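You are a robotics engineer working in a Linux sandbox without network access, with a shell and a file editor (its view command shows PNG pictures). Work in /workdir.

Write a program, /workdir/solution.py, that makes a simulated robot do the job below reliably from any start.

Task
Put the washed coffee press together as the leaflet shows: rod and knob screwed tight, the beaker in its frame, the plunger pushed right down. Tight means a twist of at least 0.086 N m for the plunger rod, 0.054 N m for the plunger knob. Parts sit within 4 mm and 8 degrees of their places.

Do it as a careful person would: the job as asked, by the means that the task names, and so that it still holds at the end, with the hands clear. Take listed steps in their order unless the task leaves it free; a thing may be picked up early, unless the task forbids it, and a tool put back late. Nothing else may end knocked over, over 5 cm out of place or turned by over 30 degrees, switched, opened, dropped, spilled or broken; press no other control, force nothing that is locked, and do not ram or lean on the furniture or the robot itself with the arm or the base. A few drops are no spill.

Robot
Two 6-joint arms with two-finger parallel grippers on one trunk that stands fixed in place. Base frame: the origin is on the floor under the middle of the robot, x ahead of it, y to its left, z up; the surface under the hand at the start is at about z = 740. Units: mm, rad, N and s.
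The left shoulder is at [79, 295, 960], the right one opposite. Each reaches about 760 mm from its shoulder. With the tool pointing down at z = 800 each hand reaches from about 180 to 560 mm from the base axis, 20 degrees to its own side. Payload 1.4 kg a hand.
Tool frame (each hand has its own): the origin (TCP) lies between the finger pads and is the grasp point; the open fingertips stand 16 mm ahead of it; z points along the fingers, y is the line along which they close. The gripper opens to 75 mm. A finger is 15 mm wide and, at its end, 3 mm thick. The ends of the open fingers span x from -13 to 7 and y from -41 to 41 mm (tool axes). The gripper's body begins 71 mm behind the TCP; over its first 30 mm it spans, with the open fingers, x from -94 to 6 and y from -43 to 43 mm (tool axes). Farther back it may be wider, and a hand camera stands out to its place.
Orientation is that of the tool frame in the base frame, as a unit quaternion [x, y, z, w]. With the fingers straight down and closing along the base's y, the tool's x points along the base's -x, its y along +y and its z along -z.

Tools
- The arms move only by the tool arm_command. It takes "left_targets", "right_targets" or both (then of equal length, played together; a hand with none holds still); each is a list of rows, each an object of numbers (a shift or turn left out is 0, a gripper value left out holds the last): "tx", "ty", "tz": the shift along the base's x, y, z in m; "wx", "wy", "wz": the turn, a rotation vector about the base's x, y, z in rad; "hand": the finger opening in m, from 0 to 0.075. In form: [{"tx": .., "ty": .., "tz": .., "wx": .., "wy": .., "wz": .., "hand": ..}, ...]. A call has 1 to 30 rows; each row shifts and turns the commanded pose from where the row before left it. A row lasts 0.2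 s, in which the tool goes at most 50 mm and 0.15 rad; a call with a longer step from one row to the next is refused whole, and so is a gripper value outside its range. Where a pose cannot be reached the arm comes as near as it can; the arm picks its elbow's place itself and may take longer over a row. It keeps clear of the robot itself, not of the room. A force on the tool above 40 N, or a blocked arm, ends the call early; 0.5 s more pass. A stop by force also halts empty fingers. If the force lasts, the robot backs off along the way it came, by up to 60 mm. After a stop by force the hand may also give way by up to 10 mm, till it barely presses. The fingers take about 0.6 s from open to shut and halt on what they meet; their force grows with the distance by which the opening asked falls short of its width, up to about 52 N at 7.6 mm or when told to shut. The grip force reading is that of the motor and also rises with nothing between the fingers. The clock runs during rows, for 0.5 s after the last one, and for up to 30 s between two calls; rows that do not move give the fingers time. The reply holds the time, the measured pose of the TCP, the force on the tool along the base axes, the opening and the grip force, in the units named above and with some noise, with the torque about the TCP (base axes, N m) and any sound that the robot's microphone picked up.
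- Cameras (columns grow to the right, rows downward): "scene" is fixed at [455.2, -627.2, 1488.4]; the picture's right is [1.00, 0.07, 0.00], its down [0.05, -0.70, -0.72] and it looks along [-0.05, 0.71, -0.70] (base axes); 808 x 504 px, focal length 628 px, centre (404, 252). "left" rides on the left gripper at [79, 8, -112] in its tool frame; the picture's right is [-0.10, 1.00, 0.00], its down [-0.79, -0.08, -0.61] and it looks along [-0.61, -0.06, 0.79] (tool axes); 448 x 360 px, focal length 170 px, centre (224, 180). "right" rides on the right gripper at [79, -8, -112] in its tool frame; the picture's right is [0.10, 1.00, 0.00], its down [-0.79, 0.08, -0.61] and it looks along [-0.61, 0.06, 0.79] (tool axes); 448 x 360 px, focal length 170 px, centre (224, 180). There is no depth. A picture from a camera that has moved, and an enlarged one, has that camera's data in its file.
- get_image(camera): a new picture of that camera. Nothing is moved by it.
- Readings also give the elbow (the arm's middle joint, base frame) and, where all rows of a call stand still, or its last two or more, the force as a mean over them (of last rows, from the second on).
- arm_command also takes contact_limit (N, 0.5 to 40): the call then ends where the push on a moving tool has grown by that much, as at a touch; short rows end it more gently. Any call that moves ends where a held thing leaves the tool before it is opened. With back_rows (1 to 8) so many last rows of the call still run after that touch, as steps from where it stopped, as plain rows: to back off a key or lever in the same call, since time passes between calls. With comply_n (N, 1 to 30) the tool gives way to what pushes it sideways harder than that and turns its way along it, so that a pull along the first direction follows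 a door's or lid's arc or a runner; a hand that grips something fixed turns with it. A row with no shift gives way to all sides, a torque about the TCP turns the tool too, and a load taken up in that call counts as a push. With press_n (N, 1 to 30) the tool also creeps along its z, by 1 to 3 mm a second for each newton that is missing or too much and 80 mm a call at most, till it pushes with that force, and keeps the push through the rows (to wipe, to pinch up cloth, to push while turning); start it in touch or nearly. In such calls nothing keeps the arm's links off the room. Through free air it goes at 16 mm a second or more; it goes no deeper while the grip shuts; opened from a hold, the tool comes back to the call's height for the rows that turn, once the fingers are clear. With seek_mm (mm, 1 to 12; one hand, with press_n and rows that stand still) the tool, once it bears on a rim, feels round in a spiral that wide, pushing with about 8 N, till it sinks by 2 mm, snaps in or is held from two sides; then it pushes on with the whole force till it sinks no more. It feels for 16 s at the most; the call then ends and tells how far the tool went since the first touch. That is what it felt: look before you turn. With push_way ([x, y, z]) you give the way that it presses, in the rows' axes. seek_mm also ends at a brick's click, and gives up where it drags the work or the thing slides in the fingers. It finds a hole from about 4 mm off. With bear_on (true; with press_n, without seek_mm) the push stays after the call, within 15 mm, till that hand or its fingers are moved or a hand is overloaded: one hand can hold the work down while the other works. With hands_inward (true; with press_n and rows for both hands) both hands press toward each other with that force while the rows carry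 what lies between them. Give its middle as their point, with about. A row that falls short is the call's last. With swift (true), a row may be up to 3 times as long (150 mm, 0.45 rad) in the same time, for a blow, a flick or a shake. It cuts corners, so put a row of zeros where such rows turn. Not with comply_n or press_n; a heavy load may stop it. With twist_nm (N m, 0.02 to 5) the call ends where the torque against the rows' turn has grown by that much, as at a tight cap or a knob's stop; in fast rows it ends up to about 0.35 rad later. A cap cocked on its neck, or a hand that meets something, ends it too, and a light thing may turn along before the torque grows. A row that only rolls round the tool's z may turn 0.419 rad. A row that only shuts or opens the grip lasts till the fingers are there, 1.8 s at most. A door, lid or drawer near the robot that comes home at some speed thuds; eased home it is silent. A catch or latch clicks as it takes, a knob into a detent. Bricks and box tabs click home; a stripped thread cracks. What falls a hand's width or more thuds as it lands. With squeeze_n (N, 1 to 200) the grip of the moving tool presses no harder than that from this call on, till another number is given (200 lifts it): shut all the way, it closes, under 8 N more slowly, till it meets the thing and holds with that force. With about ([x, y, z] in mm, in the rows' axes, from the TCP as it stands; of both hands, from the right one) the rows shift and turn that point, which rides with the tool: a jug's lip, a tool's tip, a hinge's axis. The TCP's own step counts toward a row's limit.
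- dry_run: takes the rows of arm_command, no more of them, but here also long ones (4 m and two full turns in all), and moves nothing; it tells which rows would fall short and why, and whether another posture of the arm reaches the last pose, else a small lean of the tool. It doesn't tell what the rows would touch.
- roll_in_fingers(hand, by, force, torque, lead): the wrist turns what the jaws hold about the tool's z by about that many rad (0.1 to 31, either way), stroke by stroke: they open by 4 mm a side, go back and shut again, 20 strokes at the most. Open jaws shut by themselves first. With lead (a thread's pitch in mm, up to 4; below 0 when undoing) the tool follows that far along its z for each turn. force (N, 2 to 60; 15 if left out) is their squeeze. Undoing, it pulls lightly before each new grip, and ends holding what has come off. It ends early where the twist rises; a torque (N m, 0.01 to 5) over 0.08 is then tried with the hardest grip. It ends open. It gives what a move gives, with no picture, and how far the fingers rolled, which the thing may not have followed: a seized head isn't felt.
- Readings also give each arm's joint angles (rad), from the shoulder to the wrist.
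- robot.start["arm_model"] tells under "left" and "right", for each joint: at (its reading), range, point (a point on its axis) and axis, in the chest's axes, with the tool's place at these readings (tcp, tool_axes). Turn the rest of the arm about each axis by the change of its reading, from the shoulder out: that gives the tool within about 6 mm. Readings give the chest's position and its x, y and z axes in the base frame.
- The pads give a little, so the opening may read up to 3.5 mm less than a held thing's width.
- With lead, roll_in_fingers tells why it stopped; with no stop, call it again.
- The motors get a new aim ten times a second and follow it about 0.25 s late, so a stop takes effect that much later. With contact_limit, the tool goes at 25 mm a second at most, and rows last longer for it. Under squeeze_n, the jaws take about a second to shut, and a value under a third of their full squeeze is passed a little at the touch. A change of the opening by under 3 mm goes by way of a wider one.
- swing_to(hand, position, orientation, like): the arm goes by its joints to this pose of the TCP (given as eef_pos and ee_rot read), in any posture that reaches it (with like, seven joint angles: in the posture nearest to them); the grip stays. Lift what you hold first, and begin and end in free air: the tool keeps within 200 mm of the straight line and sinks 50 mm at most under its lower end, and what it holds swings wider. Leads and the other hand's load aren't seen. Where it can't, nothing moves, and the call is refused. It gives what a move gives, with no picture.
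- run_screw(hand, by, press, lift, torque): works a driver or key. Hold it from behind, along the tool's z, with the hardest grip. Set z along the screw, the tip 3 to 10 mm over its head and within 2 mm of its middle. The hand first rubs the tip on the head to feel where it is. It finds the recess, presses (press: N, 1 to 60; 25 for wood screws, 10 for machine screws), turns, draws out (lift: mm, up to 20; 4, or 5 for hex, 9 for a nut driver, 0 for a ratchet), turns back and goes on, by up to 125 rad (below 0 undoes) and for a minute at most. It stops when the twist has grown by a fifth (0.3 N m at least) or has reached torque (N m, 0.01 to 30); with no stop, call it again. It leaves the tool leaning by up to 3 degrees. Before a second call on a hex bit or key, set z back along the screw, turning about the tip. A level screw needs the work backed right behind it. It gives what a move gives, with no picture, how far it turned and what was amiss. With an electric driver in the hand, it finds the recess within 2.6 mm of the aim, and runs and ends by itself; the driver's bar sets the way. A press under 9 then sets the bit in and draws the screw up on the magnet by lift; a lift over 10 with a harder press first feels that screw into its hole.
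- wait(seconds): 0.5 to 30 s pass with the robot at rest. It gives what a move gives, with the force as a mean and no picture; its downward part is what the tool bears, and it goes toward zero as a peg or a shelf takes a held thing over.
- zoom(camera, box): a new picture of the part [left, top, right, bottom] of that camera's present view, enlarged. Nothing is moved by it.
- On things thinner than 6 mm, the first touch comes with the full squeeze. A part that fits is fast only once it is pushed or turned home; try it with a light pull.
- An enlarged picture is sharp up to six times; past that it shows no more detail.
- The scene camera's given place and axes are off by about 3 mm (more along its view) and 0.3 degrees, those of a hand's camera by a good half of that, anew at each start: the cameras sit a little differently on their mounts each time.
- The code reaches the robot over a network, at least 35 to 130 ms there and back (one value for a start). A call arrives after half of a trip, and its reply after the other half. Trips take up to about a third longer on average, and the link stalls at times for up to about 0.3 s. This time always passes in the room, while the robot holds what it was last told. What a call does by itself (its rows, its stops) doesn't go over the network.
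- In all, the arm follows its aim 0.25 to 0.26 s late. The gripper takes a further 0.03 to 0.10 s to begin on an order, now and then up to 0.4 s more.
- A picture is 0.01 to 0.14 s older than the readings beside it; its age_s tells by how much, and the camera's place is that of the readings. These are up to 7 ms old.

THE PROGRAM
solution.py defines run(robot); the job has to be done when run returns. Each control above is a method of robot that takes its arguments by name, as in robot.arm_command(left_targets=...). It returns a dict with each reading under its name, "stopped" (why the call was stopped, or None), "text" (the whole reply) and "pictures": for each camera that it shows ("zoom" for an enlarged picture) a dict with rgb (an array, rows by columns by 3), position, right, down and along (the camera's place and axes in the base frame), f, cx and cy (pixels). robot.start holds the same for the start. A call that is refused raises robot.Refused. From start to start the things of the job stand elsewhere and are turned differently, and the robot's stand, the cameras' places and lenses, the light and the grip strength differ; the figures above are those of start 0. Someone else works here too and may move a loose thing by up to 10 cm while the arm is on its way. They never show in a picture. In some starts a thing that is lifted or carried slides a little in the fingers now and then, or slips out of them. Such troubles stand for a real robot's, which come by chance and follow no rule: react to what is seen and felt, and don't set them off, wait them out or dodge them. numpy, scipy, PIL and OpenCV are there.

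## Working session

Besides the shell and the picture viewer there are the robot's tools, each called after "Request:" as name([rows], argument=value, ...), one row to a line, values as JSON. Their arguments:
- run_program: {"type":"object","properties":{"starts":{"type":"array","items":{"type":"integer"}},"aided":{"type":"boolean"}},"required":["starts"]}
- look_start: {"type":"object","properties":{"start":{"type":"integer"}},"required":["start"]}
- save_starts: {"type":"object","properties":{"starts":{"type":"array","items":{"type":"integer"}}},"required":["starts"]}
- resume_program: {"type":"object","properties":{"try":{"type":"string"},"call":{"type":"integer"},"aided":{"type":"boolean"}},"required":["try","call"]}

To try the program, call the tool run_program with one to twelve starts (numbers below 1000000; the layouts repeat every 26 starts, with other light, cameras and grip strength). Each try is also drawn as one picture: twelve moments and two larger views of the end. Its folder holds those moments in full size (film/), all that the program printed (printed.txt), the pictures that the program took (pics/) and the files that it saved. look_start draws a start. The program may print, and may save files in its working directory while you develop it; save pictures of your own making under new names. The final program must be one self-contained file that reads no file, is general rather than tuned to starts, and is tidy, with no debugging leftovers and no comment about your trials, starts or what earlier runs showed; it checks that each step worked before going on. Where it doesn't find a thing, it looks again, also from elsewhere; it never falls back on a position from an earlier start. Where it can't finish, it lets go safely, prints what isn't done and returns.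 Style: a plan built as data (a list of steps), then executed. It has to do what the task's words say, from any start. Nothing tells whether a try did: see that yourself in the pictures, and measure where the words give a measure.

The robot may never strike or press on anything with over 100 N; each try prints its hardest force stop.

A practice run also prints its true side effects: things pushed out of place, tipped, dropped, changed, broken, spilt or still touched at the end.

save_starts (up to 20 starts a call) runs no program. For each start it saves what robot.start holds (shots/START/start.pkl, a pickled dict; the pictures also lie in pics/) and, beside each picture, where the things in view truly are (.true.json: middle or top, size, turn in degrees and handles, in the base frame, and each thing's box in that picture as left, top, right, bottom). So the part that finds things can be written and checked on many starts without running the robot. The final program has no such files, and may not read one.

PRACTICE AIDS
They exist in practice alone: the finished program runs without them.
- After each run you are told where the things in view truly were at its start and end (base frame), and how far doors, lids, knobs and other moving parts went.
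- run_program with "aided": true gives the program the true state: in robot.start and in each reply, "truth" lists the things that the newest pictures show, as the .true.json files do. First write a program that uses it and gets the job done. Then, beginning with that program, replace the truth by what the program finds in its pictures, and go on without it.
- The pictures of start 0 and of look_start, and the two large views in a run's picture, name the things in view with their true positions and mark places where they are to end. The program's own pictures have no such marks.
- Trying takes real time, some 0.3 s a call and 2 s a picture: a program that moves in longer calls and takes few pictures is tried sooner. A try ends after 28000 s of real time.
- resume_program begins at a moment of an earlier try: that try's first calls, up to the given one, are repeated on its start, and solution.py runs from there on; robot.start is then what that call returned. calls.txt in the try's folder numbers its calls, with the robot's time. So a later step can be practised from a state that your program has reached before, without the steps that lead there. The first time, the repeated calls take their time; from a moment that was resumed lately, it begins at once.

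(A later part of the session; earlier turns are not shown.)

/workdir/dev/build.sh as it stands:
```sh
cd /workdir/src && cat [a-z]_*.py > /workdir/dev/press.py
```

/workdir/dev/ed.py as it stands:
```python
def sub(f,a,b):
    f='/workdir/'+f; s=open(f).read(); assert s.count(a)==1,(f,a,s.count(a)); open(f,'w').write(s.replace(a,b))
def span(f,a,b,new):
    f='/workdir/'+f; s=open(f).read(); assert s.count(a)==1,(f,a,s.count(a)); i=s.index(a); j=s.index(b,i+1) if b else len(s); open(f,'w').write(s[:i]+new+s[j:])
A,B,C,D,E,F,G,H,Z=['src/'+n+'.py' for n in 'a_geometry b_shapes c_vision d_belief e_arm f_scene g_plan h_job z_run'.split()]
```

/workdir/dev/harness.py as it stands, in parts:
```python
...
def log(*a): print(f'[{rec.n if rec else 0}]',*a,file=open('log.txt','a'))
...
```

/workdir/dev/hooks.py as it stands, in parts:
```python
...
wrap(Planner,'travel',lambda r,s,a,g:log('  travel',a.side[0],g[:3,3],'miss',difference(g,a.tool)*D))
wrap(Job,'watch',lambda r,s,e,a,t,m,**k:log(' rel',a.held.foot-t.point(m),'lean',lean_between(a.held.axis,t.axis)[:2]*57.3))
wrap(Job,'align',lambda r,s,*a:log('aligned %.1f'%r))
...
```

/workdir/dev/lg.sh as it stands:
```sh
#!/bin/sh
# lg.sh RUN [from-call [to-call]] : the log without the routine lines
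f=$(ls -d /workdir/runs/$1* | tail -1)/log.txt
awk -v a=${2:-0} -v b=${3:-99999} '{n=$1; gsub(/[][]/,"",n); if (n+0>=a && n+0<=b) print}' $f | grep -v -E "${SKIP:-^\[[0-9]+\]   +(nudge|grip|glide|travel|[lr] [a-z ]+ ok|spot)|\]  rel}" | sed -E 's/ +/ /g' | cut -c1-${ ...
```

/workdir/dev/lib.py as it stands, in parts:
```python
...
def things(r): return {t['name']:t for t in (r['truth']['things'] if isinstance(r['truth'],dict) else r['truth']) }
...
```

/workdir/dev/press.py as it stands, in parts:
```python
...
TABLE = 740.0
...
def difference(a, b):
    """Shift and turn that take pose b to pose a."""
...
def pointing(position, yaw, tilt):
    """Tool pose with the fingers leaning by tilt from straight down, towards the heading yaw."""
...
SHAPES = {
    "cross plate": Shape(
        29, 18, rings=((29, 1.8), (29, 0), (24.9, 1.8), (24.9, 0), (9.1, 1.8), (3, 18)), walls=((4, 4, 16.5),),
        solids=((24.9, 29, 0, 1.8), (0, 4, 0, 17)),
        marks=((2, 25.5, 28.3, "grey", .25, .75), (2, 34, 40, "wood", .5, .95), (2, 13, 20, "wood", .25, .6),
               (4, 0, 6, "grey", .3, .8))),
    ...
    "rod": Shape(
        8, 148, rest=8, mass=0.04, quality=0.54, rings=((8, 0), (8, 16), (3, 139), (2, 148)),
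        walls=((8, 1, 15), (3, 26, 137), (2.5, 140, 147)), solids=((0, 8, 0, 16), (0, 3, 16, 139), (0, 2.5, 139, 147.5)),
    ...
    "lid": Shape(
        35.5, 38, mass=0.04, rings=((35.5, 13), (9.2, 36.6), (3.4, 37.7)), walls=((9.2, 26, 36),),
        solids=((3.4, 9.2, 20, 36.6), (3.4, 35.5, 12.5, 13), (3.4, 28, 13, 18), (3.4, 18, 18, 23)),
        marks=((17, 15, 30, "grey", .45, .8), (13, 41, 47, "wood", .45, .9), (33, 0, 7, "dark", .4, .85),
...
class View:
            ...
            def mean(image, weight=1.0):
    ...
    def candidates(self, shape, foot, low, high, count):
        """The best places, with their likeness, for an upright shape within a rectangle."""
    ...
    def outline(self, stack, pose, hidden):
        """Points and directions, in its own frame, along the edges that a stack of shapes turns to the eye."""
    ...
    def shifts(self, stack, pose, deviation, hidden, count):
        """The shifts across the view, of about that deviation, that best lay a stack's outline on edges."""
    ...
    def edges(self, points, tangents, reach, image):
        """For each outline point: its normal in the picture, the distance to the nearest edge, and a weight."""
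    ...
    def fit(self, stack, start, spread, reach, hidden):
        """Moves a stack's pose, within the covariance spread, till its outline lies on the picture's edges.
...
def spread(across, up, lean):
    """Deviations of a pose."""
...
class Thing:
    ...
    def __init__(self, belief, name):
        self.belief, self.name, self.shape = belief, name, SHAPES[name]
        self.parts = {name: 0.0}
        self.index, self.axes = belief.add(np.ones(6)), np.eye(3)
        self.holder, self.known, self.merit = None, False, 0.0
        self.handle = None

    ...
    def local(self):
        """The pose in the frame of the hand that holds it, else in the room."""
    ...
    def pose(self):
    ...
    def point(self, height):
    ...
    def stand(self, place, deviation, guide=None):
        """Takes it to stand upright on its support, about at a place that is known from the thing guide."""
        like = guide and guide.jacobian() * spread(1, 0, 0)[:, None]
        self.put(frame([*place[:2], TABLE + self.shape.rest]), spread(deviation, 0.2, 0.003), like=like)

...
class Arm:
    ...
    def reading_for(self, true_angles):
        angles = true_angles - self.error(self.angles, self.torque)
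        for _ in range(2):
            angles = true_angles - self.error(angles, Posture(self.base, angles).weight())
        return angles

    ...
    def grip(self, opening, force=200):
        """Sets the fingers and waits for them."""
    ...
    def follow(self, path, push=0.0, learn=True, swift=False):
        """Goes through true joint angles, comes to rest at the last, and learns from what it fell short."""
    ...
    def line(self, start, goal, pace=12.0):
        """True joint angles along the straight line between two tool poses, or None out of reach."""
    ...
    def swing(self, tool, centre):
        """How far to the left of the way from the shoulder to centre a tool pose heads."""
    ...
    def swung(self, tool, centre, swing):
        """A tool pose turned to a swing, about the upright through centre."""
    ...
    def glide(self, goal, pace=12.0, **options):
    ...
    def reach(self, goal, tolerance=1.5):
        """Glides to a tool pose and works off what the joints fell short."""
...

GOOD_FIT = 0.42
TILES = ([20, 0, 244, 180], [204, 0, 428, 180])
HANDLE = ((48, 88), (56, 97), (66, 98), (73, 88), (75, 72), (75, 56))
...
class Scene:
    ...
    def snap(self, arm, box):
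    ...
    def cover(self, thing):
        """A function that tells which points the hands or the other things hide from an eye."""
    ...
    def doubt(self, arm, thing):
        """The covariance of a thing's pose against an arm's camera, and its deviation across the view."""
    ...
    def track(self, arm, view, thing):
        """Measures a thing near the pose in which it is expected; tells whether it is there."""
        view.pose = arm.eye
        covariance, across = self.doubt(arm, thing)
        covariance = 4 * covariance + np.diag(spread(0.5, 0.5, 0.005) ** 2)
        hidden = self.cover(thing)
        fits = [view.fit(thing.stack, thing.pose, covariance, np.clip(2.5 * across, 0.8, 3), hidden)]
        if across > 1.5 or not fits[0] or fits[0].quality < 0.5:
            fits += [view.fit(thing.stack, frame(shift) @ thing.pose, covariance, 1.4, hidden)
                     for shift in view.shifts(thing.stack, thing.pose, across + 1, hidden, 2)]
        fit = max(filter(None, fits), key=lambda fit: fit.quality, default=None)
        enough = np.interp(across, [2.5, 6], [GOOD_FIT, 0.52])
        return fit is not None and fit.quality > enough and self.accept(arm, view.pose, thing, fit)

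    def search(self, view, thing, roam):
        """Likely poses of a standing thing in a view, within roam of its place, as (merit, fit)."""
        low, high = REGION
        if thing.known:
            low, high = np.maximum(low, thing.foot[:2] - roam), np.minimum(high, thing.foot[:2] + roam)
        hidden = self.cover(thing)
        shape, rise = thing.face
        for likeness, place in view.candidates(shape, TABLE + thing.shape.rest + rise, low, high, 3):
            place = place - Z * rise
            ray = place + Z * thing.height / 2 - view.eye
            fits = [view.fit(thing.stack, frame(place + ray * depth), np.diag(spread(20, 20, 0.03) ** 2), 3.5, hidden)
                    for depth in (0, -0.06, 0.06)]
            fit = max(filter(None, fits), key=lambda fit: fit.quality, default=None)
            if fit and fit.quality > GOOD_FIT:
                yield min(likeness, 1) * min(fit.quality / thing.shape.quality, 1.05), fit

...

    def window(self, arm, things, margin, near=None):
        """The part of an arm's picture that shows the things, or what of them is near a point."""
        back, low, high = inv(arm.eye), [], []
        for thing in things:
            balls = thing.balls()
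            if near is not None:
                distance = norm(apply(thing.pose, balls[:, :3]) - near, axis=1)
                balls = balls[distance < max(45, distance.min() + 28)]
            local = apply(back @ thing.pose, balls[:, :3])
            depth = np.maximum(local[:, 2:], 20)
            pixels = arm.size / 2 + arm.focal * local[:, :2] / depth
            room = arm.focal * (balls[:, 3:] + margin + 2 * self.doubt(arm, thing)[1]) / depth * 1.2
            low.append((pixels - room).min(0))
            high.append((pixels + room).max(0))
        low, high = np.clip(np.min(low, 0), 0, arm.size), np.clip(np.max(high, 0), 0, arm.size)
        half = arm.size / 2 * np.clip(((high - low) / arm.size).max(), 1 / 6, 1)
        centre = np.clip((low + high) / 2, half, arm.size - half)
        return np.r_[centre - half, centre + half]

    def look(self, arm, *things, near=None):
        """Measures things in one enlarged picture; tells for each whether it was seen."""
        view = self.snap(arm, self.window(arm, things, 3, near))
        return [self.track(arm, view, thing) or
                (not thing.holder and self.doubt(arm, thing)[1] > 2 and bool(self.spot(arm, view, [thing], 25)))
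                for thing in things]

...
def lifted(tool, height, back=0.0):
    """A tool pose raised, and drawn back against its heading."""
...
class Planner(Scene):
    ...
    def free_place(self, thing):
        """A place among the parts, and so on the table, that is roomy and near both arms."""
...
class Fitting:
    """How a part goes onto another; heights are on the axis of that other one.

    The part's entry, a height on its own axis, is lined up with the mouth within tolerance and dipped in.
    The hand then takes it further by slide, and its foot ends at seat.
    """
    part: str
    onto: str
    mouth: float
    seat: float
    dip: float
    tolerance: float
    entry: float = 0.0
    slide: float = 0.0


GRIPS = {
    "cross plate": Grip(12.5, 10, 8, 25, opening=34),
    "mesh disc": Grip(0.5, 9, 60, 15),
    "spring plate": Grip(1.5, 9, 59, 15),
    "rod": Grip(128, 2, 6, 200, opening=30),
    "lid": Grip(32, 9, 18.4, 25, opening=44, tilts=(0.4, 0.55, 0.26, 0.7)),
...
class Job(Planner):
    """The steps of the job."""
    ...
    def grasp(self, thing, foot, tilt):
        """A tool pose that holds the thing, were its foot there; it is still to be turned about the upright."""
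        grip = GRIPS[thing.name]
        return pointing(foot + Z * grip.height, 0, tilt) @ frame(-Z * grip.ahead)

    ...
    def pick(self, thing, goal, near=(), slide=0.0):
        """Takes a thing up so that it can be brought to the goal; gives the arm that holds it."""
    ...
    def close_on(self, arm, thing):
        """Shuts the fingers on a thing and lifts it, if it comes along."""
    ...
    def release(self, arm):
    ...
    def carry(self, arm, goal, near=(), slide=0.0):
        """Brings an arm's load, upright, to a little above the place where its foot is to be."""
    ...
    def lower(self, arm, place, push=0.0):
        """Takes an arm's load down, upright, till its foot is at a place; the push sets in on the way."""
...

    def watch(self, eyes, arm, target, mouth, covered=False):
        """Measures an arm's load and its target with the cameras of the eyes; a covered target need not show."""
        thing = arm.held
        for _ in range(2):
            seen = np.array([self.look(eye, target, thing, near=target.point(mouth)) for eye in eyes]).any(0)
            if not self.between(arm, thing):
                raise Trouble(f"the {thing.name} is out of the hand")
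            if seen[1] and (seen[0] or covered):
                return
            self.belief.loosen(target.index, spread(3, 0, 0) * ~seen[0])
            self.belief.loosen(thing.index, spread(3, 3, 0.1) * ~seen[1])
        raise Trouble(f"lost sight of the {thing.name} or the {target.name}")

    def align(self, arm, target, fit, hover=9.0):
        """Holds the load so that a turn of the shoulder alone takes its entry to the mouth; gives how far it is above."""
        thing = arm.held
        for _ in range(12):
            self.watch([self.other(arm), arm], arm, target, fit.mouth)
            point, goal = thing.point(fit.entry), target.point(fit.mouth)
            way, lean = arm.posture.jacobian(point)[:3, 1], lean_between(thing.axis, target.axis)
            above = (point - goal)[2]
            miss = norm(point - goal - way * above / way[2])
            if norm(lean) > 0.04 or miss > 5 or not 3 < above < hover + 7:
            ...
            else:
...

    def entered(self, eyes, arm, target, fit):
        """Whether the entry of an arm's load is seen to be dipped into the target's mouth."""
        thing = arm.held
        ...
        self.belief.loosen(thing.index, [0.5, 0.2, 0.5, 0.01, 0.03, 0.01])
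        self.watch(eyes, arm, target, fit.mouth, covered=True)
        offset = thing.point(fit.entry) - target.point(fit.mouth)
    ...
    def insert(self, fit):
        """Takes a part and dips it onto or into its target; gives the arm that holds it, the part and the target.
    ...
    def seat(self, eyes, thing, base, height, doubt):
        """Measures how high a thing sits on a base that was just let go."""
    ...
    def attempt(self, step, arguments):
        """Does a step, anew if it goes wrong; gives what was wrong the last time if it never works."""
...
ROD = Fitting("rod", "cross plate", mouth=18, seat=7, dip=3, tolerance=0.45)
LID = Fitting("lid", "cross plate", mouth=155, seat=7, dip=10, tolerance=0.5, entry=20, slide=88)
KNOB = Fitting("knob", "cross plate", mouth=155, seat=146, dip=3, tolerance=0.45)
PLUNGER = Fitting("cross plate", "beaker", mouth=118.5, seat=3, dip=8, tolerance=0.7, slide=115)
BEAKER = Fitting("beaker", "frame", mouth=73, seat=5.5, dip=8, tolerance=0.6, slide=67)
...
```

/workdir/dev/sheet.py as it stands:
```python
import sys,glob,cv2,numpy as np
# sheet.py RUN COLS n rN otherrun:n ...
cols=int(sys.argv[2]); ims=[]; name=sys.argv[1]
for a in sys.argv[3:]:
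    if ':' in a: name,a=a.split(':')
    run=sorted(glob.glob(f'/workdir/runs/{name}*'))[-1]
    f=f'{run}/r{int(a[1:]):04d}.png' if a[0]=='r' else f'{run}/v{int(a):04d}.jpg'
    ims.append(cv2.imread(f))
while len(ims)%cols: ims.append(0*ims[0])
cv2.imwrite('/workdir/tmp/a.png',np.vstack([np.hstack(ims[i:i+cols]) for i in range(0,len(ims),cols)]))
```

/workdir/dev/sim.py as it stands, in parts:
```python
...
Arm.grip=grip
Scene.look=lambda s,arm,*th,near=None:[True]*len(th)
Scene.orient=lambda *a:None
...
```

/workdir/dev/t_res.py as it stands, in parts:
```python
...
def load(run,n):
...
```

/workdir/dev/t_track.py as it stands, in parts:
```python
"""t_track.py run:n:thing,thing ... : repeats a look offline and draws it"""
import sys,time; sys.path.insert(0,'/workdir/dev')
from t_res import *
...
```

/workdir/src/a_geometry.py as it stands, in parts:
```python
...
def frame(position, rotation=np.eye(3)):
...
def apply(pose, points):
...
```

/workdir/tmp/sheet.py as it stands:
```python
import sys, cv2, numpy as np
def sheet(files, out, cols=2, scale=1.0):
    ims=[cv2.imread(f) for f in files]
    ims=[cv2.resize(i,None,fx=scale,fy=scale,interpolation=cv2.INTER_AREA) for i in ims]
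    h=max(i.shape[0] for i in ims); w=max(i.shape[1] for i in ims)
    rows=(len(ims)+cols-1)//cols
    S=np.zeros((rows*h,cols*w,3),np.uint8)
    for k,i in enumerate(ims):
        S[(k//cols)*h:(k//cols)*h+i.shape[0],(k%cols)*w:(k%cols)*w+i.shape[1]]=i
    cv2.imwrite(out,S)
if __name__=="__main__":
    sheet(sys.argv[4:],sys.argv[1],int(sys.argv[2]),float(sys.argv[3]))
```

View /workdir/tmp/a.png

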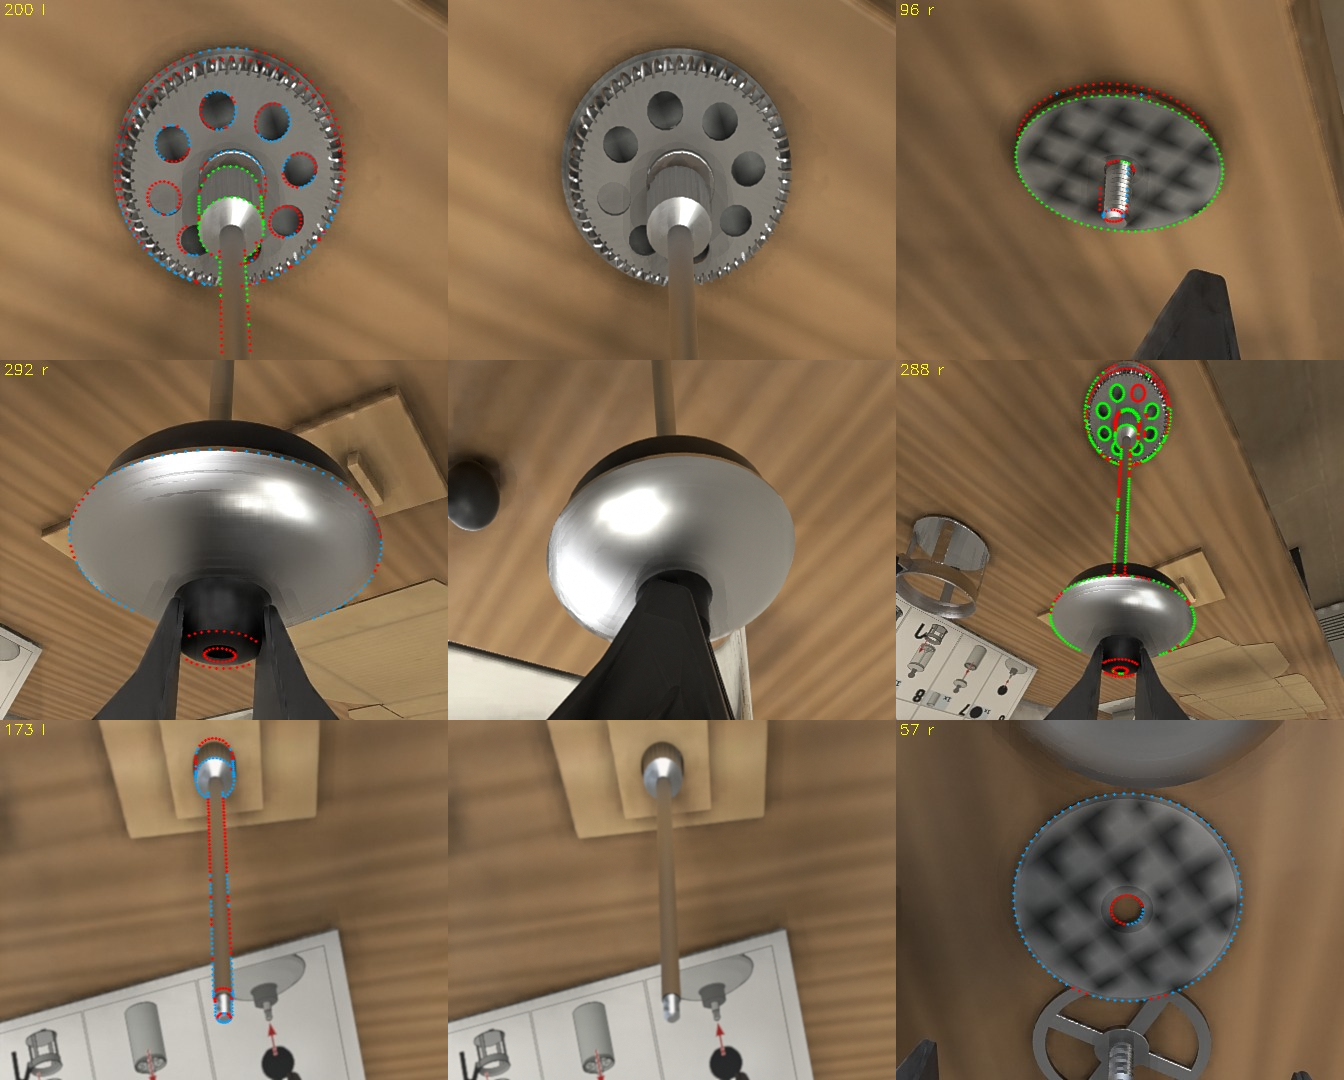

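```bash
cd /workdir; SKIP=xx dev/lg.sh 030_start4 30 43 | cut -c1-110; SKIP=xx dev/lg.sh 026_start4 30 46| cut -c1-110; python3 dev/sheet.py 030_start4 3 35 37 51; sed -n 38,46p runs/030_start4/calls.txt
```

```text
[30] spot r [('cross ', 365, -13, 5.8), ('frame', 492, 11, 5.9), ('lid', 352, -137, 4.7), ('beaker', 493, -132
[30] spot r [('knob', 401, -224, 1.6)]
[30] STEP 1 stand the cross plate within reach of both hands t 75.3 20:18:21
[30] STEP 2 lay the mesh disc on the cross plate t 75.3 20:18:21
[30] grasp mesh disc left tilt 0.26 [-32.1 22. 132.2 11.6 -4.4 -16.8]
[33] travel l [312.5 141.8 822.2] miss [-1.3 -1.8 0.2 -0.3 0.2 -0.6]
[34] grip l 75.0 -> 74.8
[35] l mesh d ok q0.72 n110 s2.1 sd3.8 [-1. 0.2 0. ]
[36] glide l miss [ 0.1 -0.5 -0.3 -0.1 -0.1 -0.2]
[37] l mesh d ok q0.72 n110 s2.2 sd1.8 [-0.7 0.2 0. ]
[38] glide l miss [ 0. -1.4 -0.9 -0. 0.1 -0.3]
[39] nudge [-0. -2.1 7.3] [ 3.3 -0.3 -0.5 -0.2 3.4 1.9]
[40] nudge [-0. -0.8 10. ] [ 2.2 -0.1 0. 0.1 11.9 0. ]
[41] grip l 0 -> 58.0
[42] glide l miss [ 0.9 0.2 1. -0.1 -0.5 0.1]
[43] STOP stopped in row 19 (left hand): the held thing left the tool; the commanded pose is now the measured 
[43] TEXT heard: thud
[43] RECOVER Trouble('the left arm stopped in row 19 (left hand): the held thing left the tool; the commanded 
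[30] STEP 2 stack ['mesh disc', 2.1] t 0 19:45:04
[30] grasp mesh disc left tilt 0.26 [-32.2 22. 132.1 11.7 -4.4 -16.8]
[32] grip l 75.0 -> 74.8
[34] travel l [312.5 140.8 822.2] miss [ 0.3 -0.6 2.9 0. 0.1 -0.4]
[35] l mesh d ok q0.72 n110 s2.4 sd3.8 [-1.3 0.4 0. ]
[36] glide l miss [ 0.6 -0.2 -1.6 -0.1 -0.4 -0.1]
[37] l mesh d ok q0.72 n110 s2.0 sd1.8 [-0.6 0.1 0. ]
[38] glide l miss [-0.3 -1. -1.8 -0. 0.1 -0.2]
[39] glide l miss [-4.1 2.1 -3.2 0.5 0.7 -0.2]
[40] glide l miss [ 2.9 -3.8 0.3 -0.4 -0.3 -0.1]
[41] nudge [ -0.2 -18. 10.1] [ 1.3 -0.6 -0. -15.8 9.4 -0.1]
[42] grip l 0 -> 58.0
[43] glide l miss [-1.5 1.3 0.1 0. -0.2 0.1]
[45] travel l [362.4 -10.6 797.3] miss [-0.2 -1.1 -3.7 0.1 0.4 0. ]
[46] l mesh d ok q0.69 n90 s0.5 sd2.2 [-0.3 0.3 0.7]
[46] l cross ok q0.60 n210 s0.7 sd3.7 [ 0.1 -0.1 -0. ]
38 91.1 s arm_command
39 92.1 s arm_command
40 93.0 s arm_command
41 95.4 s arm_command
42 98.0 s arm_command
43 102.4 s arm_command
44 103.2 s arm_command
45 104.5 s arm_command
46 105.3 s arm_command
```

View /workdir/tmp/a.png

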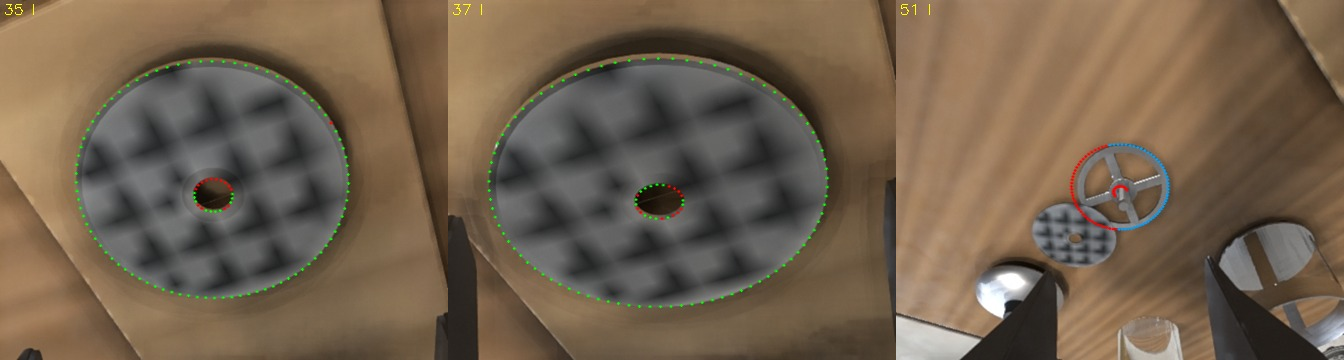

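```bash
cd /workdir/dev; python3 - <<'E'
from ed import *
sub(B,"rings=((35.5, 13), (9.2, 36.6), (3.4, 37.7)), walls=((9.2, 26, 36),),","rings=((35.5, 13), (31, 0), (9.2, 36.6)), walls=((9.2, 26, 36),),")
sub(B,"solids=((3.4, 9.2, 20, 36.6),","solids=((3.4, 9.2, 20, 36.6), (28, 31, 0, 13),")
E
cd ..; sh dev/build.sh; cat > tmp/t1.py <<'E'
import sys; sys.path.insert(0,'/workdir/dev')
from t_res import *
import dataclasses
# fit the radius and height of the lid's skirt
S=SHAPES['lid']
for run,n in (('030_start5',292),('030_start5',291),('030_start5',293),('030_start9',268),('030_start9',267)):
    job,arm,v=load(run,n); t=job.things['lid']; hid=job.cover(t)
    top=dataclasses.replace(S,rings=((35.5,13),))
    f=v.fit([(top,0)],t.pose,np.diag(spread(1,1,.02)**2),2,hid)
    out=[]
    for r in (29,29.5,30,30.5,31,31.5):
      for h in np.arange(-1,4,.25):
        sk=dataclasses.replace(S,rings=((r,h),),walls=(),solids=((3.4,35.5,12.5,13),(20,r,h,13)))
        p,tg=v.outline([(sk,0)],f.pose,hid); p=apply(f.pose,p); tg=tg@f.pose[:3,:3].T
        if len(p)>5: out.append((v.edges(p,tg,1.,v.colour)[2].mean().round(2),r,h))
    print(run,n,arm.side,'q%.2f'%f.quality,[(float(a),b,float(c)) for a,b,c in sorted(out)[::-1][:4]])
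E
python3 tmp/t1.py; python3 dev/t_track.py 030_start5:292:li 030_start5:291:li 030_start5:281:li 2>&1 | tail -5
```

```text
030_start5 292 right q0.61 [(0.68, 30, 0.5), (0.65, 29.5, 0.0), (0.64, 29.5, -0.25), (0.58, 29, -0.75)]
030_start5 291 left q0.56 [(0.73, 30, 1.25), (0.73, 29.5, 0.5), (0.72, 29, 0.0), (0.7, 29.5, 0.75)]
030_start5 293 left q0.56 [(0.74, 29.5, 0.75), (0.71, 29, 0.0), (0.7, 30, 1.25), (0.69, 29.5, 0.5)]
030_start9 268 left q0.53 [(0.68, 30, 0.5), (0.62, 29.5, -0.25), (0.58, 29, -0.75), (0.57, 30.5, 1.0)]
030_start9 267 right q0.60 [(0.73, 29.5, 0.25), (0.72, 30, 0.75), (0.69, 30, 1.0), (0.65, 29.5, 0.0)]
                                        ~~~~^^^^^^^^^^^^
  File "/workdir/dev/t_res.py", line 5, in load
    job,side,pic=pickle.load(open(sorted(glob.glob(f'/workdir/runs/{run}*'))[-1]+f'/s{n:04d}.pkl','rb')); arm=job.arms[side=='right']
                             ~~~~^^^^^^^^^^^^^^^^^^^^^^^^^^^^^^^^^^^^^^^^^^^^^^^^^^^^^^^^^^^^^^^^^^^^^^
FileNotFoundError: [Errno 2] No such file or directory: '/workdir/runs/030_start5/s0281.pkl'
```

```bash
cd /workdir/dev; python3 - <<'E'
from ed import *
sub(B,"(31, 0), (9.2, 36.6))","(29.5, 0.3), (9.2, 36.6))")
sub(B,"(28, 31, 0, 13),","(28, 29.5, 0.3, 13),")
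E
cd ..; sh dev/build.sh; cat > dev/t_decoy.py <<'E'
import sys,re,os; os.environ['OMP_NUM_THREADS']='1'; sys.path.insert(0,'/workdir/dev')
from t_res import *
def best(job,arm,v,t,pose):
    cov,ac=job.doubt(arm,t); cov=4*cov+np.diag(spread(.5,.5,.005)**2); hid=job.cover(t)
    fits=[v.fit(t.stack,pose,cov,np.clip(2.5*ac,.8,3),hid)]+[v.fit(t.stack,frame(s)@pose,cov,1.4,hid) for s in v.shifts(t.stack,pose,ac+1,hid,2)]
    return max(filter(None,fits),key=lambda f:f.quality,default=None),ac
def one(a):
    run,n,name=a; job,arm,v=load(run,n); t=[t for t in job.things.values() if t.name.startswith(name)][0]
    if not t.known: return
    f,ac=best(job,arm,v,t,t.pose)
    if f is None or ac>6: return
    rng=np.random.default_rng(n); d=[]
    for k in range(2):
        a=rng.uniform(0,7); sh=v.pose[:3,:2]@[np.cos(a),np.sin(a)]*(4*ac+9+8*k); g,_=best(job,arm,v,t,frame(sh)@t.pose); d.append(g.quality if g else 0)
    return (t.name+str(len(t.parts))+('H' if t.holder else ''),f.quality,len(f.points),*d,ac)
if __name__=='__main__':
    items=[]
    for run in sys.argv[1:]:
        for l in open(sorted(glob.glob(f'/workdir/runs/{run}*'))[-1]+'/log.txt'):
            m=re.match(r'\[(\d+)\]\s+[lr] (\w+)[ a-z]* (ok|NO)',l)
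            if m and int(m[1])>60: items.append((run,int(m[1]),m[2]))
    from multiprocessing import Pool
    r=[x for x in Pool(2).map(one,items) if x]
    for k in sorted({x[0] for x in r}):
        a=np.array([x[1:] for x in r if x[0]==k]); print(k.ljust(16),len(a),'true',np.percentile(a[:,0],[0,10,50]),'decoy',np.percentile(a[:,2:4],[50,90,100]),'n',np.percentile(a[:,1],[0,50]))
E
python3 dev/t_decoy.py 030_start5 030_start9 030_start12
```

```text
beaker1          5 true [0.54 0.58 0.73] decoy [0.21 0.5  0.51] n [ 60. 124.]
cross plate1     38 true [0.17 0.21 0.58] decoy [0.13 0.2  0.23] n [ 76.  177.5]
cross plate1H    1 true [0.62 0.62 0.62] decoy [0.15 0.16 0.16] n [204. 204.]
cross plate2     32 true [0.37 0.45 0.55] decoy [0.18 0.27 0.45] n [ 57.  116.5]
cross plate3     57 true [0.3  0.38 0.45] decoy [0.15 0.18 0.31] n [342. 351.]
cross plate4     11 true [0.45 0.49 0.53] decoy [0.18 0.29 0.45] n [101. 499.]
knob1            2 true [0.57 0.58 0.61] decoy [0.15 0.18 0.19] n [90. 90.]
lid1             7 true [0.45 0.45 0.51] decoy [0.18 0.23 0.51] n [166. 168.]
lid1H            40 true [0.46 0.48 0.56] decoy [0.17 0.22 0.63] n [108. 130.]
mesh disc1       10 true [0.7  0.7  0.73] decoy [0.16 0.22 0.57] n [86.  99.5]
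mesh disc1H      27 true [0.58 0.62 0.69] decoy [0.19 0.23 0.29] n [32. 83.]
rod1             57 true [0.4  0.41 0.5 ] decoy [0.23 0.36 0.63] n [ 86. 205.]
rod1H            28 true [0.57 0.6  0.66] decoy [0.23 0.35 0.52] n [73. 80.]
spring plate1    12 true [0.45 0.48 0.58] decoy [0.18 0.2  0.22] n [289. 322.]
spring plate1H   25 true [0.28 0.41 0.58] decoy [0.19 0.23 0.27] n [ 99. 300.]
```

```bash
cd /workdir/dev; python3 - <<'E'
from ed import *
sub(F,"enough = np.interp(across, [2.5, 6], [GOOD_FIT, 0.52])","enough = np.interp(across, [3, 8], [0.32, 0.5])")
sub(F,"fit.quality > GOOD_FIT:","fit.quality > 0.38:")
sub(F,"GOOD_FIT = 0.42\n","")
sub(B,"mass=0.04, quality=0.54","mass=0.04, quality=0.48")
sub(B,"35.5, 38, mass=0.04, ","35.5, 38, mass=0.04, quality=0.6, ")
sub(F,"def window(self, arm, things, margin, near=None):","def window(self, arm, things, margin, near=None, span=45):")
sub(F,"or what of them is near a point.","or what of them is within span of the point near.")
sub(F,"max(45, distance.min() + 28)","max(span, distance.min() + 28)")
sub(F,"def look(self, arm, *things, near=None):","def look(self, arm, *things, **part):")
sub(F,"self.window(arm, things, 3, near)","self.window(arm, things, 3, **part)")
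sub(F,"view.candidates(shape, TABLE + thing.shape.rest + rise","view.candidates(shape, TABLE + thing.rest + rise")
sub(D,"TABLE + self.shape.rest","TABLE + self.rest")
sub(D,"self.handle = None","self.rest, self.handle = self.shape.rest, None")
sub(H,"    slide: float = 0.0\n","    slide: float = 0.0\n    span: float = 45.0\n")
sub(H,"and its foot ends at seat.","and its foot ends at seat. The cameras take in span round the mouth.")
sub(H,"def watch(self, eyes, arm, target, mouth, covered=False):","def watch(self, eyes, arm, target, fit, covered=False):")
sub(H,"        for _ in range(2):\n            seen = np.array([self.look(eye, target, thing, near=target.point(mouth)) for eye in eyes]).any(0)",
      "        for span in (fit.span, 200):\n            seen = np.any([self.look(eye, target, thing, near=target.point(fit.mouth), span=span) for eye in eyes], 0)")
sub(H,"arm, target, fit.mouth)\n","arm, target, fit)\n")
sub(H,"arm, target, fit.mouth, covered","arm, target, fit, covered")
sub(Z,"slide=88)","slide=88, span=200)")
sub(Z,"seat=146, dip=3, tolerance=0.45)","seat=146, dip=3, tolerance=0.45, span=70)")
sub('dev/hooks.py',"a.held.foot-t.point(m)","a.held.point(m.entry)-t.point(m.mouth)")
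sub('dev/sim.py',"*th,near=None:","*th,**k:")
# pinching a flat thing off the table
sub(H,"        return pointing(foot + Z * grip.height, 0, tilt) @ frame(-Z * grip.ahead)","        return pointing(foot + Z * grip.height, 0, tilt) @ frame(-Z * grip.ahead)")
E
cd ..; sh dev/build.sh; cat > dev/which.py <<'E'
import pickle,glob,os
def start(robot):
    for f in glob.glob('/workdir/shots/*/start.pkl'):
        s=pickle.load(open(f,'rb'))
        if all(abs(a-b)<.5 for k in('left_eef_pos','right_eef_pos') for a,b in zip(s[k],robot.start[k])): return int(f.split('/')[-2])
E
cat > solution.py <<'E'
import sys; sys.path.insert(0,'/workdir/dev')
import harness as H, hooks, which
from press import *
def beaker(job): job.attempt(Job.frame_beaker,(BEAKER,4))
def pinch(job):
    for name in ('mesh disc','spring plate'):
        t=job.things[name]; place=job.free_place(t)
        arm=job.pick(t,place); job.carry(arm,place); job.look(arm,t); job.lower(arm,place+Z*10); p=t.foot; job.release(arm); t.rest=0; t.stand(p,3,t)
        arm.glide(lifted(arm.tool,30)); H.log('seen',job.look(arm,t))
        for ahead,push,tilt in ((15,3,.26),(15,6,.26),(15,6,.1),(15,10,.4)):
            GRIPS[name].ahead=ahead
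            pose=arm.swung(job.grasp(t,t.foot,tilt),t.foot,arm.swing(arm.tool,t.foot))
            arm.grip(75); arm.glide(lifted(pose,8)); job.look(arm,t); pose=arm.swung(job.grasp(t,t.foot,tilt),t.foot,arm.swing(arm.tool,t.foot))
            arm.reach(lifted(pose,4)); arm.follow(arm.line(arm.tool,pose,3),push,learn=False); H.log('down',difference(pose,arm.tool)[:3],arm.support)
            job.snap(arm,[112,60,336,240])
            job.close_on(arm,t); H.log('PINCH',name,ahead,push,tilt,bool(t.holder),arm.opening)
            if t.holder:
                H.log('seen',job.look(arm,t),t.local[:3,3],t.axis); job.lower(arm,place+Z*3); p=t.foot; job.release(arm); t.stand(p,3,t)
            arm.glide(lifted(arm.tool,25)); job.look(arm,t)
def run(robot):
    s=which.start(robot)
    if s in(3,4): H.run(robot,stop=1,extra=beaker)
    elif s==7: H.run(robot,stop=1,extra=pinch)
    else: H.run(robot)
E
```

```text
(no output)
```

Request:
run_program(starts=[3,5,7,9,12])

```text
start 3: the program ran to its end; ended at 390 s after 192 calls; force stops 0; side effects: none; picture: runs/031_start3/film.png
truly, at the start (base frame, mm): cross plate middle [355.0, 7.0, 749.0], turned 165.0 degrees; mesh disc middle [407.0, 212.0, 759.0], turned -90.0 degrees; spring plate middle [502.0, 212.0, 760.0], turned -90.0 degrees; press lid middle [285.0, -102.0, 759.0], turned 25.0 degrees; glass beaker middle [564.0, -132.0, 799.0], turned -16.0 degrees; press frame middle [478.0, 22.0, 793.0], turned -114.0 degrees; plunger rod middle [582.0, 213.0, 822.0], turned -180.0 degrees; plunger knob middle [435.0, -187.0, 752.0], turned -163.0 degrees; tea towel middle [386.0, -407.0, 757.0]; drying board middle [487.0, 212.0, 749.0], turned -90.0 degrees; pizza box lid flap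 middle [435.0, 377.0, 741.0], turned to 0.0 degrees (shut 90.0, open 0.0); pizza box right lid wing middle [326.0, 487.0, 741.0], turned to 0.0 degrees (shut 90.0, open 0.0); yellow napkin middle [627.0, -411.0, 755.0]; pizza box lid middle [435.0, 491.0, 741.0], turned to 0.0 degrees (shut 90.0, open 0.0)
truly, at the end (base frame, mm): cross plate middle [355.0, 7.0, 749.0], turned 165.0 degrees; mesh disc middle [407.0, 212.0, 759.0], turned -90.0 degrees; spring plate middle [502.0, 212.0, 760.0], turned -90.0 degrees; press lid middle [285.0, -102.0, 759.0], turned 25.0 degrees; glass beaker middle [452.0, 30.0, 805.0], turned 29.0 degrees; press frame middle [466.0, 13.0, 793.0], turned -53.0 degrees; plunger rod middle [582.0, 213.0, 822.0], turned -180.0 degrees; plunger knob middle [435.0, -187.0, 752.0], turned -163.0 degrees; drying board middle [487.0, 212.0, 749.0], turned -90.0 degrees; leaflet middle [775.0, 10.0, 873.0], turned -89.0 degrees; pizza box lid flap middle [435.0, 377.0, 741.0], turned to 0.0 degrees (shut 90.0, open 0.0); tea towel middle [386.0, -407.0, 757.0]; pizza box right lid wing middle [326.0, 487.0, 741.0], turned to 0.0 degrees (shut 90.0, open 0.0)
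truly, parts that move: pizza box lid flap turns from 90 (shut) to 0 (open) degrees: 0 at the start, 0 to 0 on the way, 0 at the end; pizza box right lid wing turns from 90 (shut) to 0 (open) degrees: 0 at the start, 0 to 0 on the way, 0 at the end; pizza box lid turns from 90 (shut) to 0 (open) degrees: 0 at the start, 0 to 0 on the way, 0 at the end; pizza box right back ear turns from 90 (shut) to 0 (open) degrees: 0 at the start, 0 to 0 on the way, 0 at the end; pizza box left lid wing turns from 90 (shut) to 0 (open) degrees: 0 at the start, 0 to 0 on the way, 0 at the end; pizza box back wall turns from 90 (shut) to 0 (open) degrees: -0 at the start, -0 to -0 on the way, -0 at the end

start 5: the program ran to its end; ended at 714 s after 379 calls; force stops 1, the hardest at 40 N; side effects: press lid is still touched; picture: runs/031_start5/film.png
truly, at the start (base frame, mm): cross plate middle [378.0, -125.0, 749.0], turned -112.0 degrees; mesh disc middle [351.0, 108.0, 759.0], turned -97.0 degrees; spring plate middle [445.0, 96.0, 760.0], turned -97.0 degrees; press lid middle [550.0, -265.0, 759.0], turned -90.0 degrees; glass beaker middle [425.0, -286.0, 799.0], turned -107.0 degrees; press frame middle [501.0, -120.0, 793.0], turned -109.0 degrees; plunger rod middle [525.0, 85.0, 822.0], turned 173.0 degrees; plunger knob middle [282.0, -234.0, 752.0], turned -18.0 degrees; tea towel middle [386.0, -507.0, 757.0]; drying board middle [431.0, 97.0, 749.0], turned -97.0 degrees; pizza box lid flap middle [435.0, 277.0, 741.0], turned to 0.0 degrees (shut 90.0, open 0.0); pizza box right lid wing middle [326.0, 387.0, 741.0], turned to 0.0 degrees (shut 90.0, open 0.0); pizza box lid middle [435.0, 391.0, 741.0], turned to 0.0 degrees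 (shut 90.0, open 0.0)
truly, at the end (base frame, mm): cross plate middle [287.0, -70.0, 749.0], turned 96.0 degrees; mesh disc middle [288.0, -71.0, 743.0], turned 96.0 degrees; spring plate middle [288.0, -70.0, 745.0], turned 90.0 degrees; press lid middle [293.0, -67.0, 933.0], turned -104.0 degrees; glass beaker middle [387.0, -231.0, 799.0], turned -116.0 degrees; press frame middle [501.0, -120.0, 793.0], turned -109.0 degrees; plunger rod middle [287.0, -70.0, 821.0], turned -7.0 degrees; plunger knob middle [282.0, -234.0, 752.0], turned -18.0 degrees; drying board middle [431.0, 97.0, 749.0], turned -97.0 degrees; pizza box lid flap middle [435.0, 277.0, 741.0], turned to 0.0 degrees (shut 90.0, open 0.0)
truly, parts that move: pizza box lid flap turns from 90 (shut) to 0 (open) degrees: 0 at the start, 0 to 0 on the way, 0 at the end; pizza box right lid wing turns from 90 (shut) to 0 (open) degrees: 0 at the start, 0 to 0 on the way, 0 at the end; pizza box lid turns from 90 (shut) to 0 (open) degrees: 0 at the start, 0 to 0 on the way, 0 at the end; pizza box left lid wing turns from 90 (shut) to 0 (open) degrees: 0 at the start, 0 to 0 on the way, 0 at the end; pizza box right back ear turns from 90 (shut) to 0 (open) degrees: 0 at the start, 0 to 0 on the way, 0 at the end; pizza box back wall turns from 90 (shut) to 0 (open) degrees: -0 at the start, -0 to -0 on the way, -0 at the end; pizza box right side turns from 90 (shut) to 0 (open) degrees: 0 at the start, 0 to 0 on the way, 0 at the end; pizza box left back ear turns from 90 (shut) to 0 (open) degrees: 0 at the start, 0 to 0 on the way, 0 at the end
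[379] Trouble('lost sight of the lid or the cross plate')

start 7: the program ran to its end; ended at 162 s after 63 calls; force stops 0; side effects: none; picture: runs/031_start7/film.png
truly, at the start (base frame, mm): cross plate middle [533.0, 59.0, 749.0], turned 79.0 degrees; mesh disc middle [411.0, 187.0, 759.0], turned -72.0 degrees; spring plate middle [501.0, 217.0, 760.0], turned -72.0 degrees; press lid middle [339.0, -18.0, 759.0], turned -12.0 degrees; glass beaker middle [486.0, -180.0, 799.0], turned -85.0 degrees; press frame middle [526.0, -37.0, 793.0], turned -173.0 degrees; plunger rod middle [576.0, 242.0, 822.0], turned -162.0 degrees; plunger knob middle [328.0, -106.0, 752.0], turned 116.0 degrees; tea towel middle [436.0, -407.0, 757.0]; drying board middle [486.0, 212.0, 749.0], turned -72.0 degrees; pizza box lid flap middle [485.0, 377.0, 741.0], turned to 0.0 degrees (shut 90.0, open 0.0); pizza box right lid wing middle [376.0, 487.0, 741.0], turned to 0.0 degrees (shut 90.0, open 0.0)
truly, at the end (base frame, mm): cross plate middle [533.0, 59.0, 749.0], turned 79.0 degrees; mesh disc middle [348.0, 65.0, 741.0], turned -165.0 degrees; spring plate middle [501.0, 217.0, 760.0], turned -72.0 degrees; press lid middle [339.0, -18.0, 759.0], turned -12.0 degrees; glass beaker middle [486.0, -180.0, 799.0], turned -85.0 degrees; press frame middle [526.0, -37.0, 793.0], turned -173.0 degrees; plunger rod middle [576.0, 242.0, 822.0], turned -162.0 degrees; plunger knob middle [328.0, -106.0, 752.0], turned 116.0 degrees; drying board middle [486.0, 212.0, 749.0], turned -72.0 degrees; tea towel middle [436.0, -407.0, 757.0]; pizza box lid flap middle [485.0, 377.0, 741.0], turned to 0.0 degrees (shut 90.0, open 0.0); pizza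 box right lid wing middle [376.0, 487.0, 741.0], turned to 0.0 degrees (shut 90.0, open 0.0); leaflet middle [780.0, 20.0, 873.0], turned -85.0 degrees; pizza box lid middle [485.0, 491.0, 741.0], turned to 0.0 degrees (shut 90.0, open 0.0)
truly, parts that move: pizza box lid flap turns from 90 (shut) to 0 (open) degrees: 0 at the start, 0 to 0 on the way, 0 at the end; pizza box right lid wing turns from 90 (shut) to 0 (open) degrees: 0 at the start, 0 to 0 on the way, 0 at the end; pizza box lid turns from 90 (shut) to 0 (open) degrees: 0 at the start, 0 to 0 on the way, 0 at the end; pizza box right back ear turns from 90 (shut) to 0 (open) degrees: 0 at the start, 0 to 0 on the way, 0 at the end; pizza box left lid wing turns from 90 (shut) to 0 (open) degrees: 0 at the start, 0 to 0 on the way, 0 at the end
[63] Trouble('the left arm stopped in row 4 (left hand): the held thing left the tool; the commanded pose is now the measured one')

start 9: the program ran to its end; ended at 1634 s after 875 calls; force stops 0; side effects: none; picture: runs/031_start9/film.png
truly, at the start (base frame, mm): cross plate middle [497.0, -71.0, 749.0], turned -103.0 degrees; mesh disc middle [356.0, 34.0, 759.0], turned -81.0 degrees; spring plate middle [450.0, 49.0, 760.0], turned -81.0 degrees; press lid middle [381.0, -90.0, 759.0], turned -64.0 degrees; glass beaker middle [309.0, -273.0, 799.0], turned -98.0 degrees; press frame middle [462.0, -249.0, 793.0], turned 116.0 degrees; plunger rod middle [529.0, 61.0, 822.0], turned -171.0 degrees; plunger knob middle [408.0, -371.0, 752.0], turned 105.0 degrees; drying board middle [435.0, 47.0, 749.0], turned -81.0 degrees; pizza box lid flap middle [435.0, 227.0, 741.0], turned to 0.0 degrees (shut 90.0, open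 0.0); pizza box right lid wing middle [326.0, 337.0, 741.0], turned to 0.0 degrees (shut 90.0, open 0.0); pizza box lid middle [435.0, 341.0, 741.0], turned to 0.0 degrees (shut 90.0, open 0.0); tea towel middle [386.0, -557.0, 757.0]
truly, at the end (base frame, mm): cross plate middle [290.0, -274.0, 752.0], turned 167.0 degrees; mesh disc middle [290.0, -274.0, 746.0], turned -175.0 degrees; spring plate middle [290.0, -273.0, 748.0], turned -167.0 degrees; press lid middle [290.0, -274.0, 865.0], turned -65.0 degrees; glass beaker middle [290.0, -274.0, 799.0], turned -101.0 degrees; press frame middle [462.0, -249.0, 793.0], turned 116.0 degrees; plunger rod middle [290.0, -274.0, 824.0], turned 60.0 degrees; plunger knob middle [290.0, -274.0, 903.0], turned 157.0 degrees; pizza box right lid wing middle [326.0, 337.0, 741.0], turned to 0.0 degrees (shut 90.0, open 0.0); pizza box lid middle [435.0, 341.0, 741.0], turned to 0.0 degrees (shut 90.0, open 0.0); pizza box lid flap middle [435.0, 227.0, 741.0], turned to 0.0 degrees (shut 90.0, open 0.0); pizza box right back ear middle [317.0, 460.0, 741.0], turned to 0.0 degrees (shut 90.0, open 0.0); pizza box back wall middle [435.0, 459.0, 741.0], turned to -0.0 degrees (shut 90.0, open 0.0); pizza box left lid wing middle [544.0, 337.0, 741.0], turned to 0.0 degrees (shut 90.0, open 0.0); drying board middle [436.0, 48.0, 749.0], turned -81.0 degrees; pizza box right side middle [317.0, 581.0, 741.0], turned to 0.0 degrees (shut 90.0, open 0.0)
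truly, parts that move: pizza box lid flap turns from 90 (shut) to 0 (open) degrees: 0 at the start, 0 to 0 on the way, 0 at the end; pizza box right lid wing turns from 90 (shut) to 0 (open) degrees: 0 at the start, 0 to 0 on the way, 0 at the end; pizza box lid turns from 90 (shut) to 0 (open) degrees: 0 at the start, 0 to 0 on the way, 0 at the end; pizza box left lid wing turns from 90 (shut) to 0 (open) degrees: 0 at the start, 0 to 0 on the way, 0 at the end; pizza box right back ear turns from 90 (shut) to 0 (open) degrees: 0 at the start, 0 to 0 on the way, 0 at the end; pizza box back wall turns from 90 (shut) to 0 (open) degrees: -0 at the start, -0 to -0 on the way, -0 at the end; pizza box right side turns from 90 (shut) to 0 (open) degrees: 0 at the start, 0 to 0 on the way, 0 at the end; pizza box left back ear turns from 90 (shut) to 0 (open) degrees: 0 at the start, 0 to 0 on the way, 0 at the end
[875] Trouble('could not find the beaker')

start 12: the program ran to its end; ended at 909 s after 419 calls; force stops 0; side effects: none; picture: runs/031_start12/film.png
truly, at the start (base frame, mm): cross plate middle [445.0, -4.0, 749.0], turned -100.0 degrees; mesh disc middle [401.0, 264.0, 759.0], turned -95.0 degrees; spring plate middle [495.0, 255.0, 760.0], turned -95.0 degrees; press lid middle [372.0, 103.0, 759.0], turned 150.0 degrees; glass beaker middle [612.0, -94.0, 799.0], turned 126.0 degrees; press frame middle [521.0, 106.0, 793.0], turned -169.0 degrees; plunger rod middle [575.0, 248.0, 822.0], turned 175.0 degrees; plunger knob middle [331.0, -139.0, 752.0], turned -130.0 degrees; drying board middle [481.0, 257.0, 749.0], turned -95.0 degrees; pizza box lid flap middle [485.0, 427.0, 741.0], turned to 0.0 degrees (shut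 90.0, open 0.0); pizza box right lid wing middle [376.0, 537.0, 741.0], turned to 0.0 degrees (shut 90.0, open 0.0); pizza box lid middle [485.0, 541.0, 741.0], turned to 0.0 degrees (shut 90.0, open 0.0); tea towel middle [436.0, -357.0, 757.0]
truly, at the end (base frame, mm): cross plate middle [306.0, -48.0, 749.0], turned 140.0 degrees; mesh disc middle [305.0, -48.0, 743.0], turned 110.0 degrees; spring plate middle [306.0, -48.0, 745.0], turned 117.0 degrees; press lid middle [306.0, -48.0, 771.0], turned 124.0 degrees; glass beaker middle [612.0, -94.0, 799.0], turned 126.0 degrees; press frame middle [521.0, 106.0, 793.0], turned -169.0 degrees; plunger rod middle [306.0, -48.0, 821.0], turned 31.0 degrees; plunger knob middle [331.0, -139.0, 752.0], turned -130.0 degrees; tea towel middle [436.0, -357.0, 757.0]; drying board middle [480.0, 257.0, 749.0], turned -95.0 degrees
truly, parts that move: pizza box lid flap turns from 90 (shut) to 0 (open) degrees: 0 at the start, 0 to 0 on the way, 0 at the end; pizza box right lid wing turns from 90 (shut) to 0 (open) degrees: 0 at the start, 0 to 0 on the way, 0 at the end; pizza box lid turns from 90 (shut) to 0 (open) degrees: 0 at the start, 0 to 0 on the way, 0 at the end; pizza box left lid wing turns from 90 (shut) to 0 (open) degrees: 0 at the start, 0 to 0 on the way, 0 at the end; pizza box right back ear turns from 90 (shut) to 0 (open) degrees: 0 at the start, 0 to 0 on the way, 0 at the end; pizza box back wall turns from 90 (shut) to 0 (open) degrees: -0 at the start, -0 to -0 on the way, -0 at the end; pizza box left back ear turns from 90 (shut) to 0 (open) degrees: 0 at the start, 0 to 0 on the way, 0 at the end
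[419] Trouble('no way to take the lid')
```

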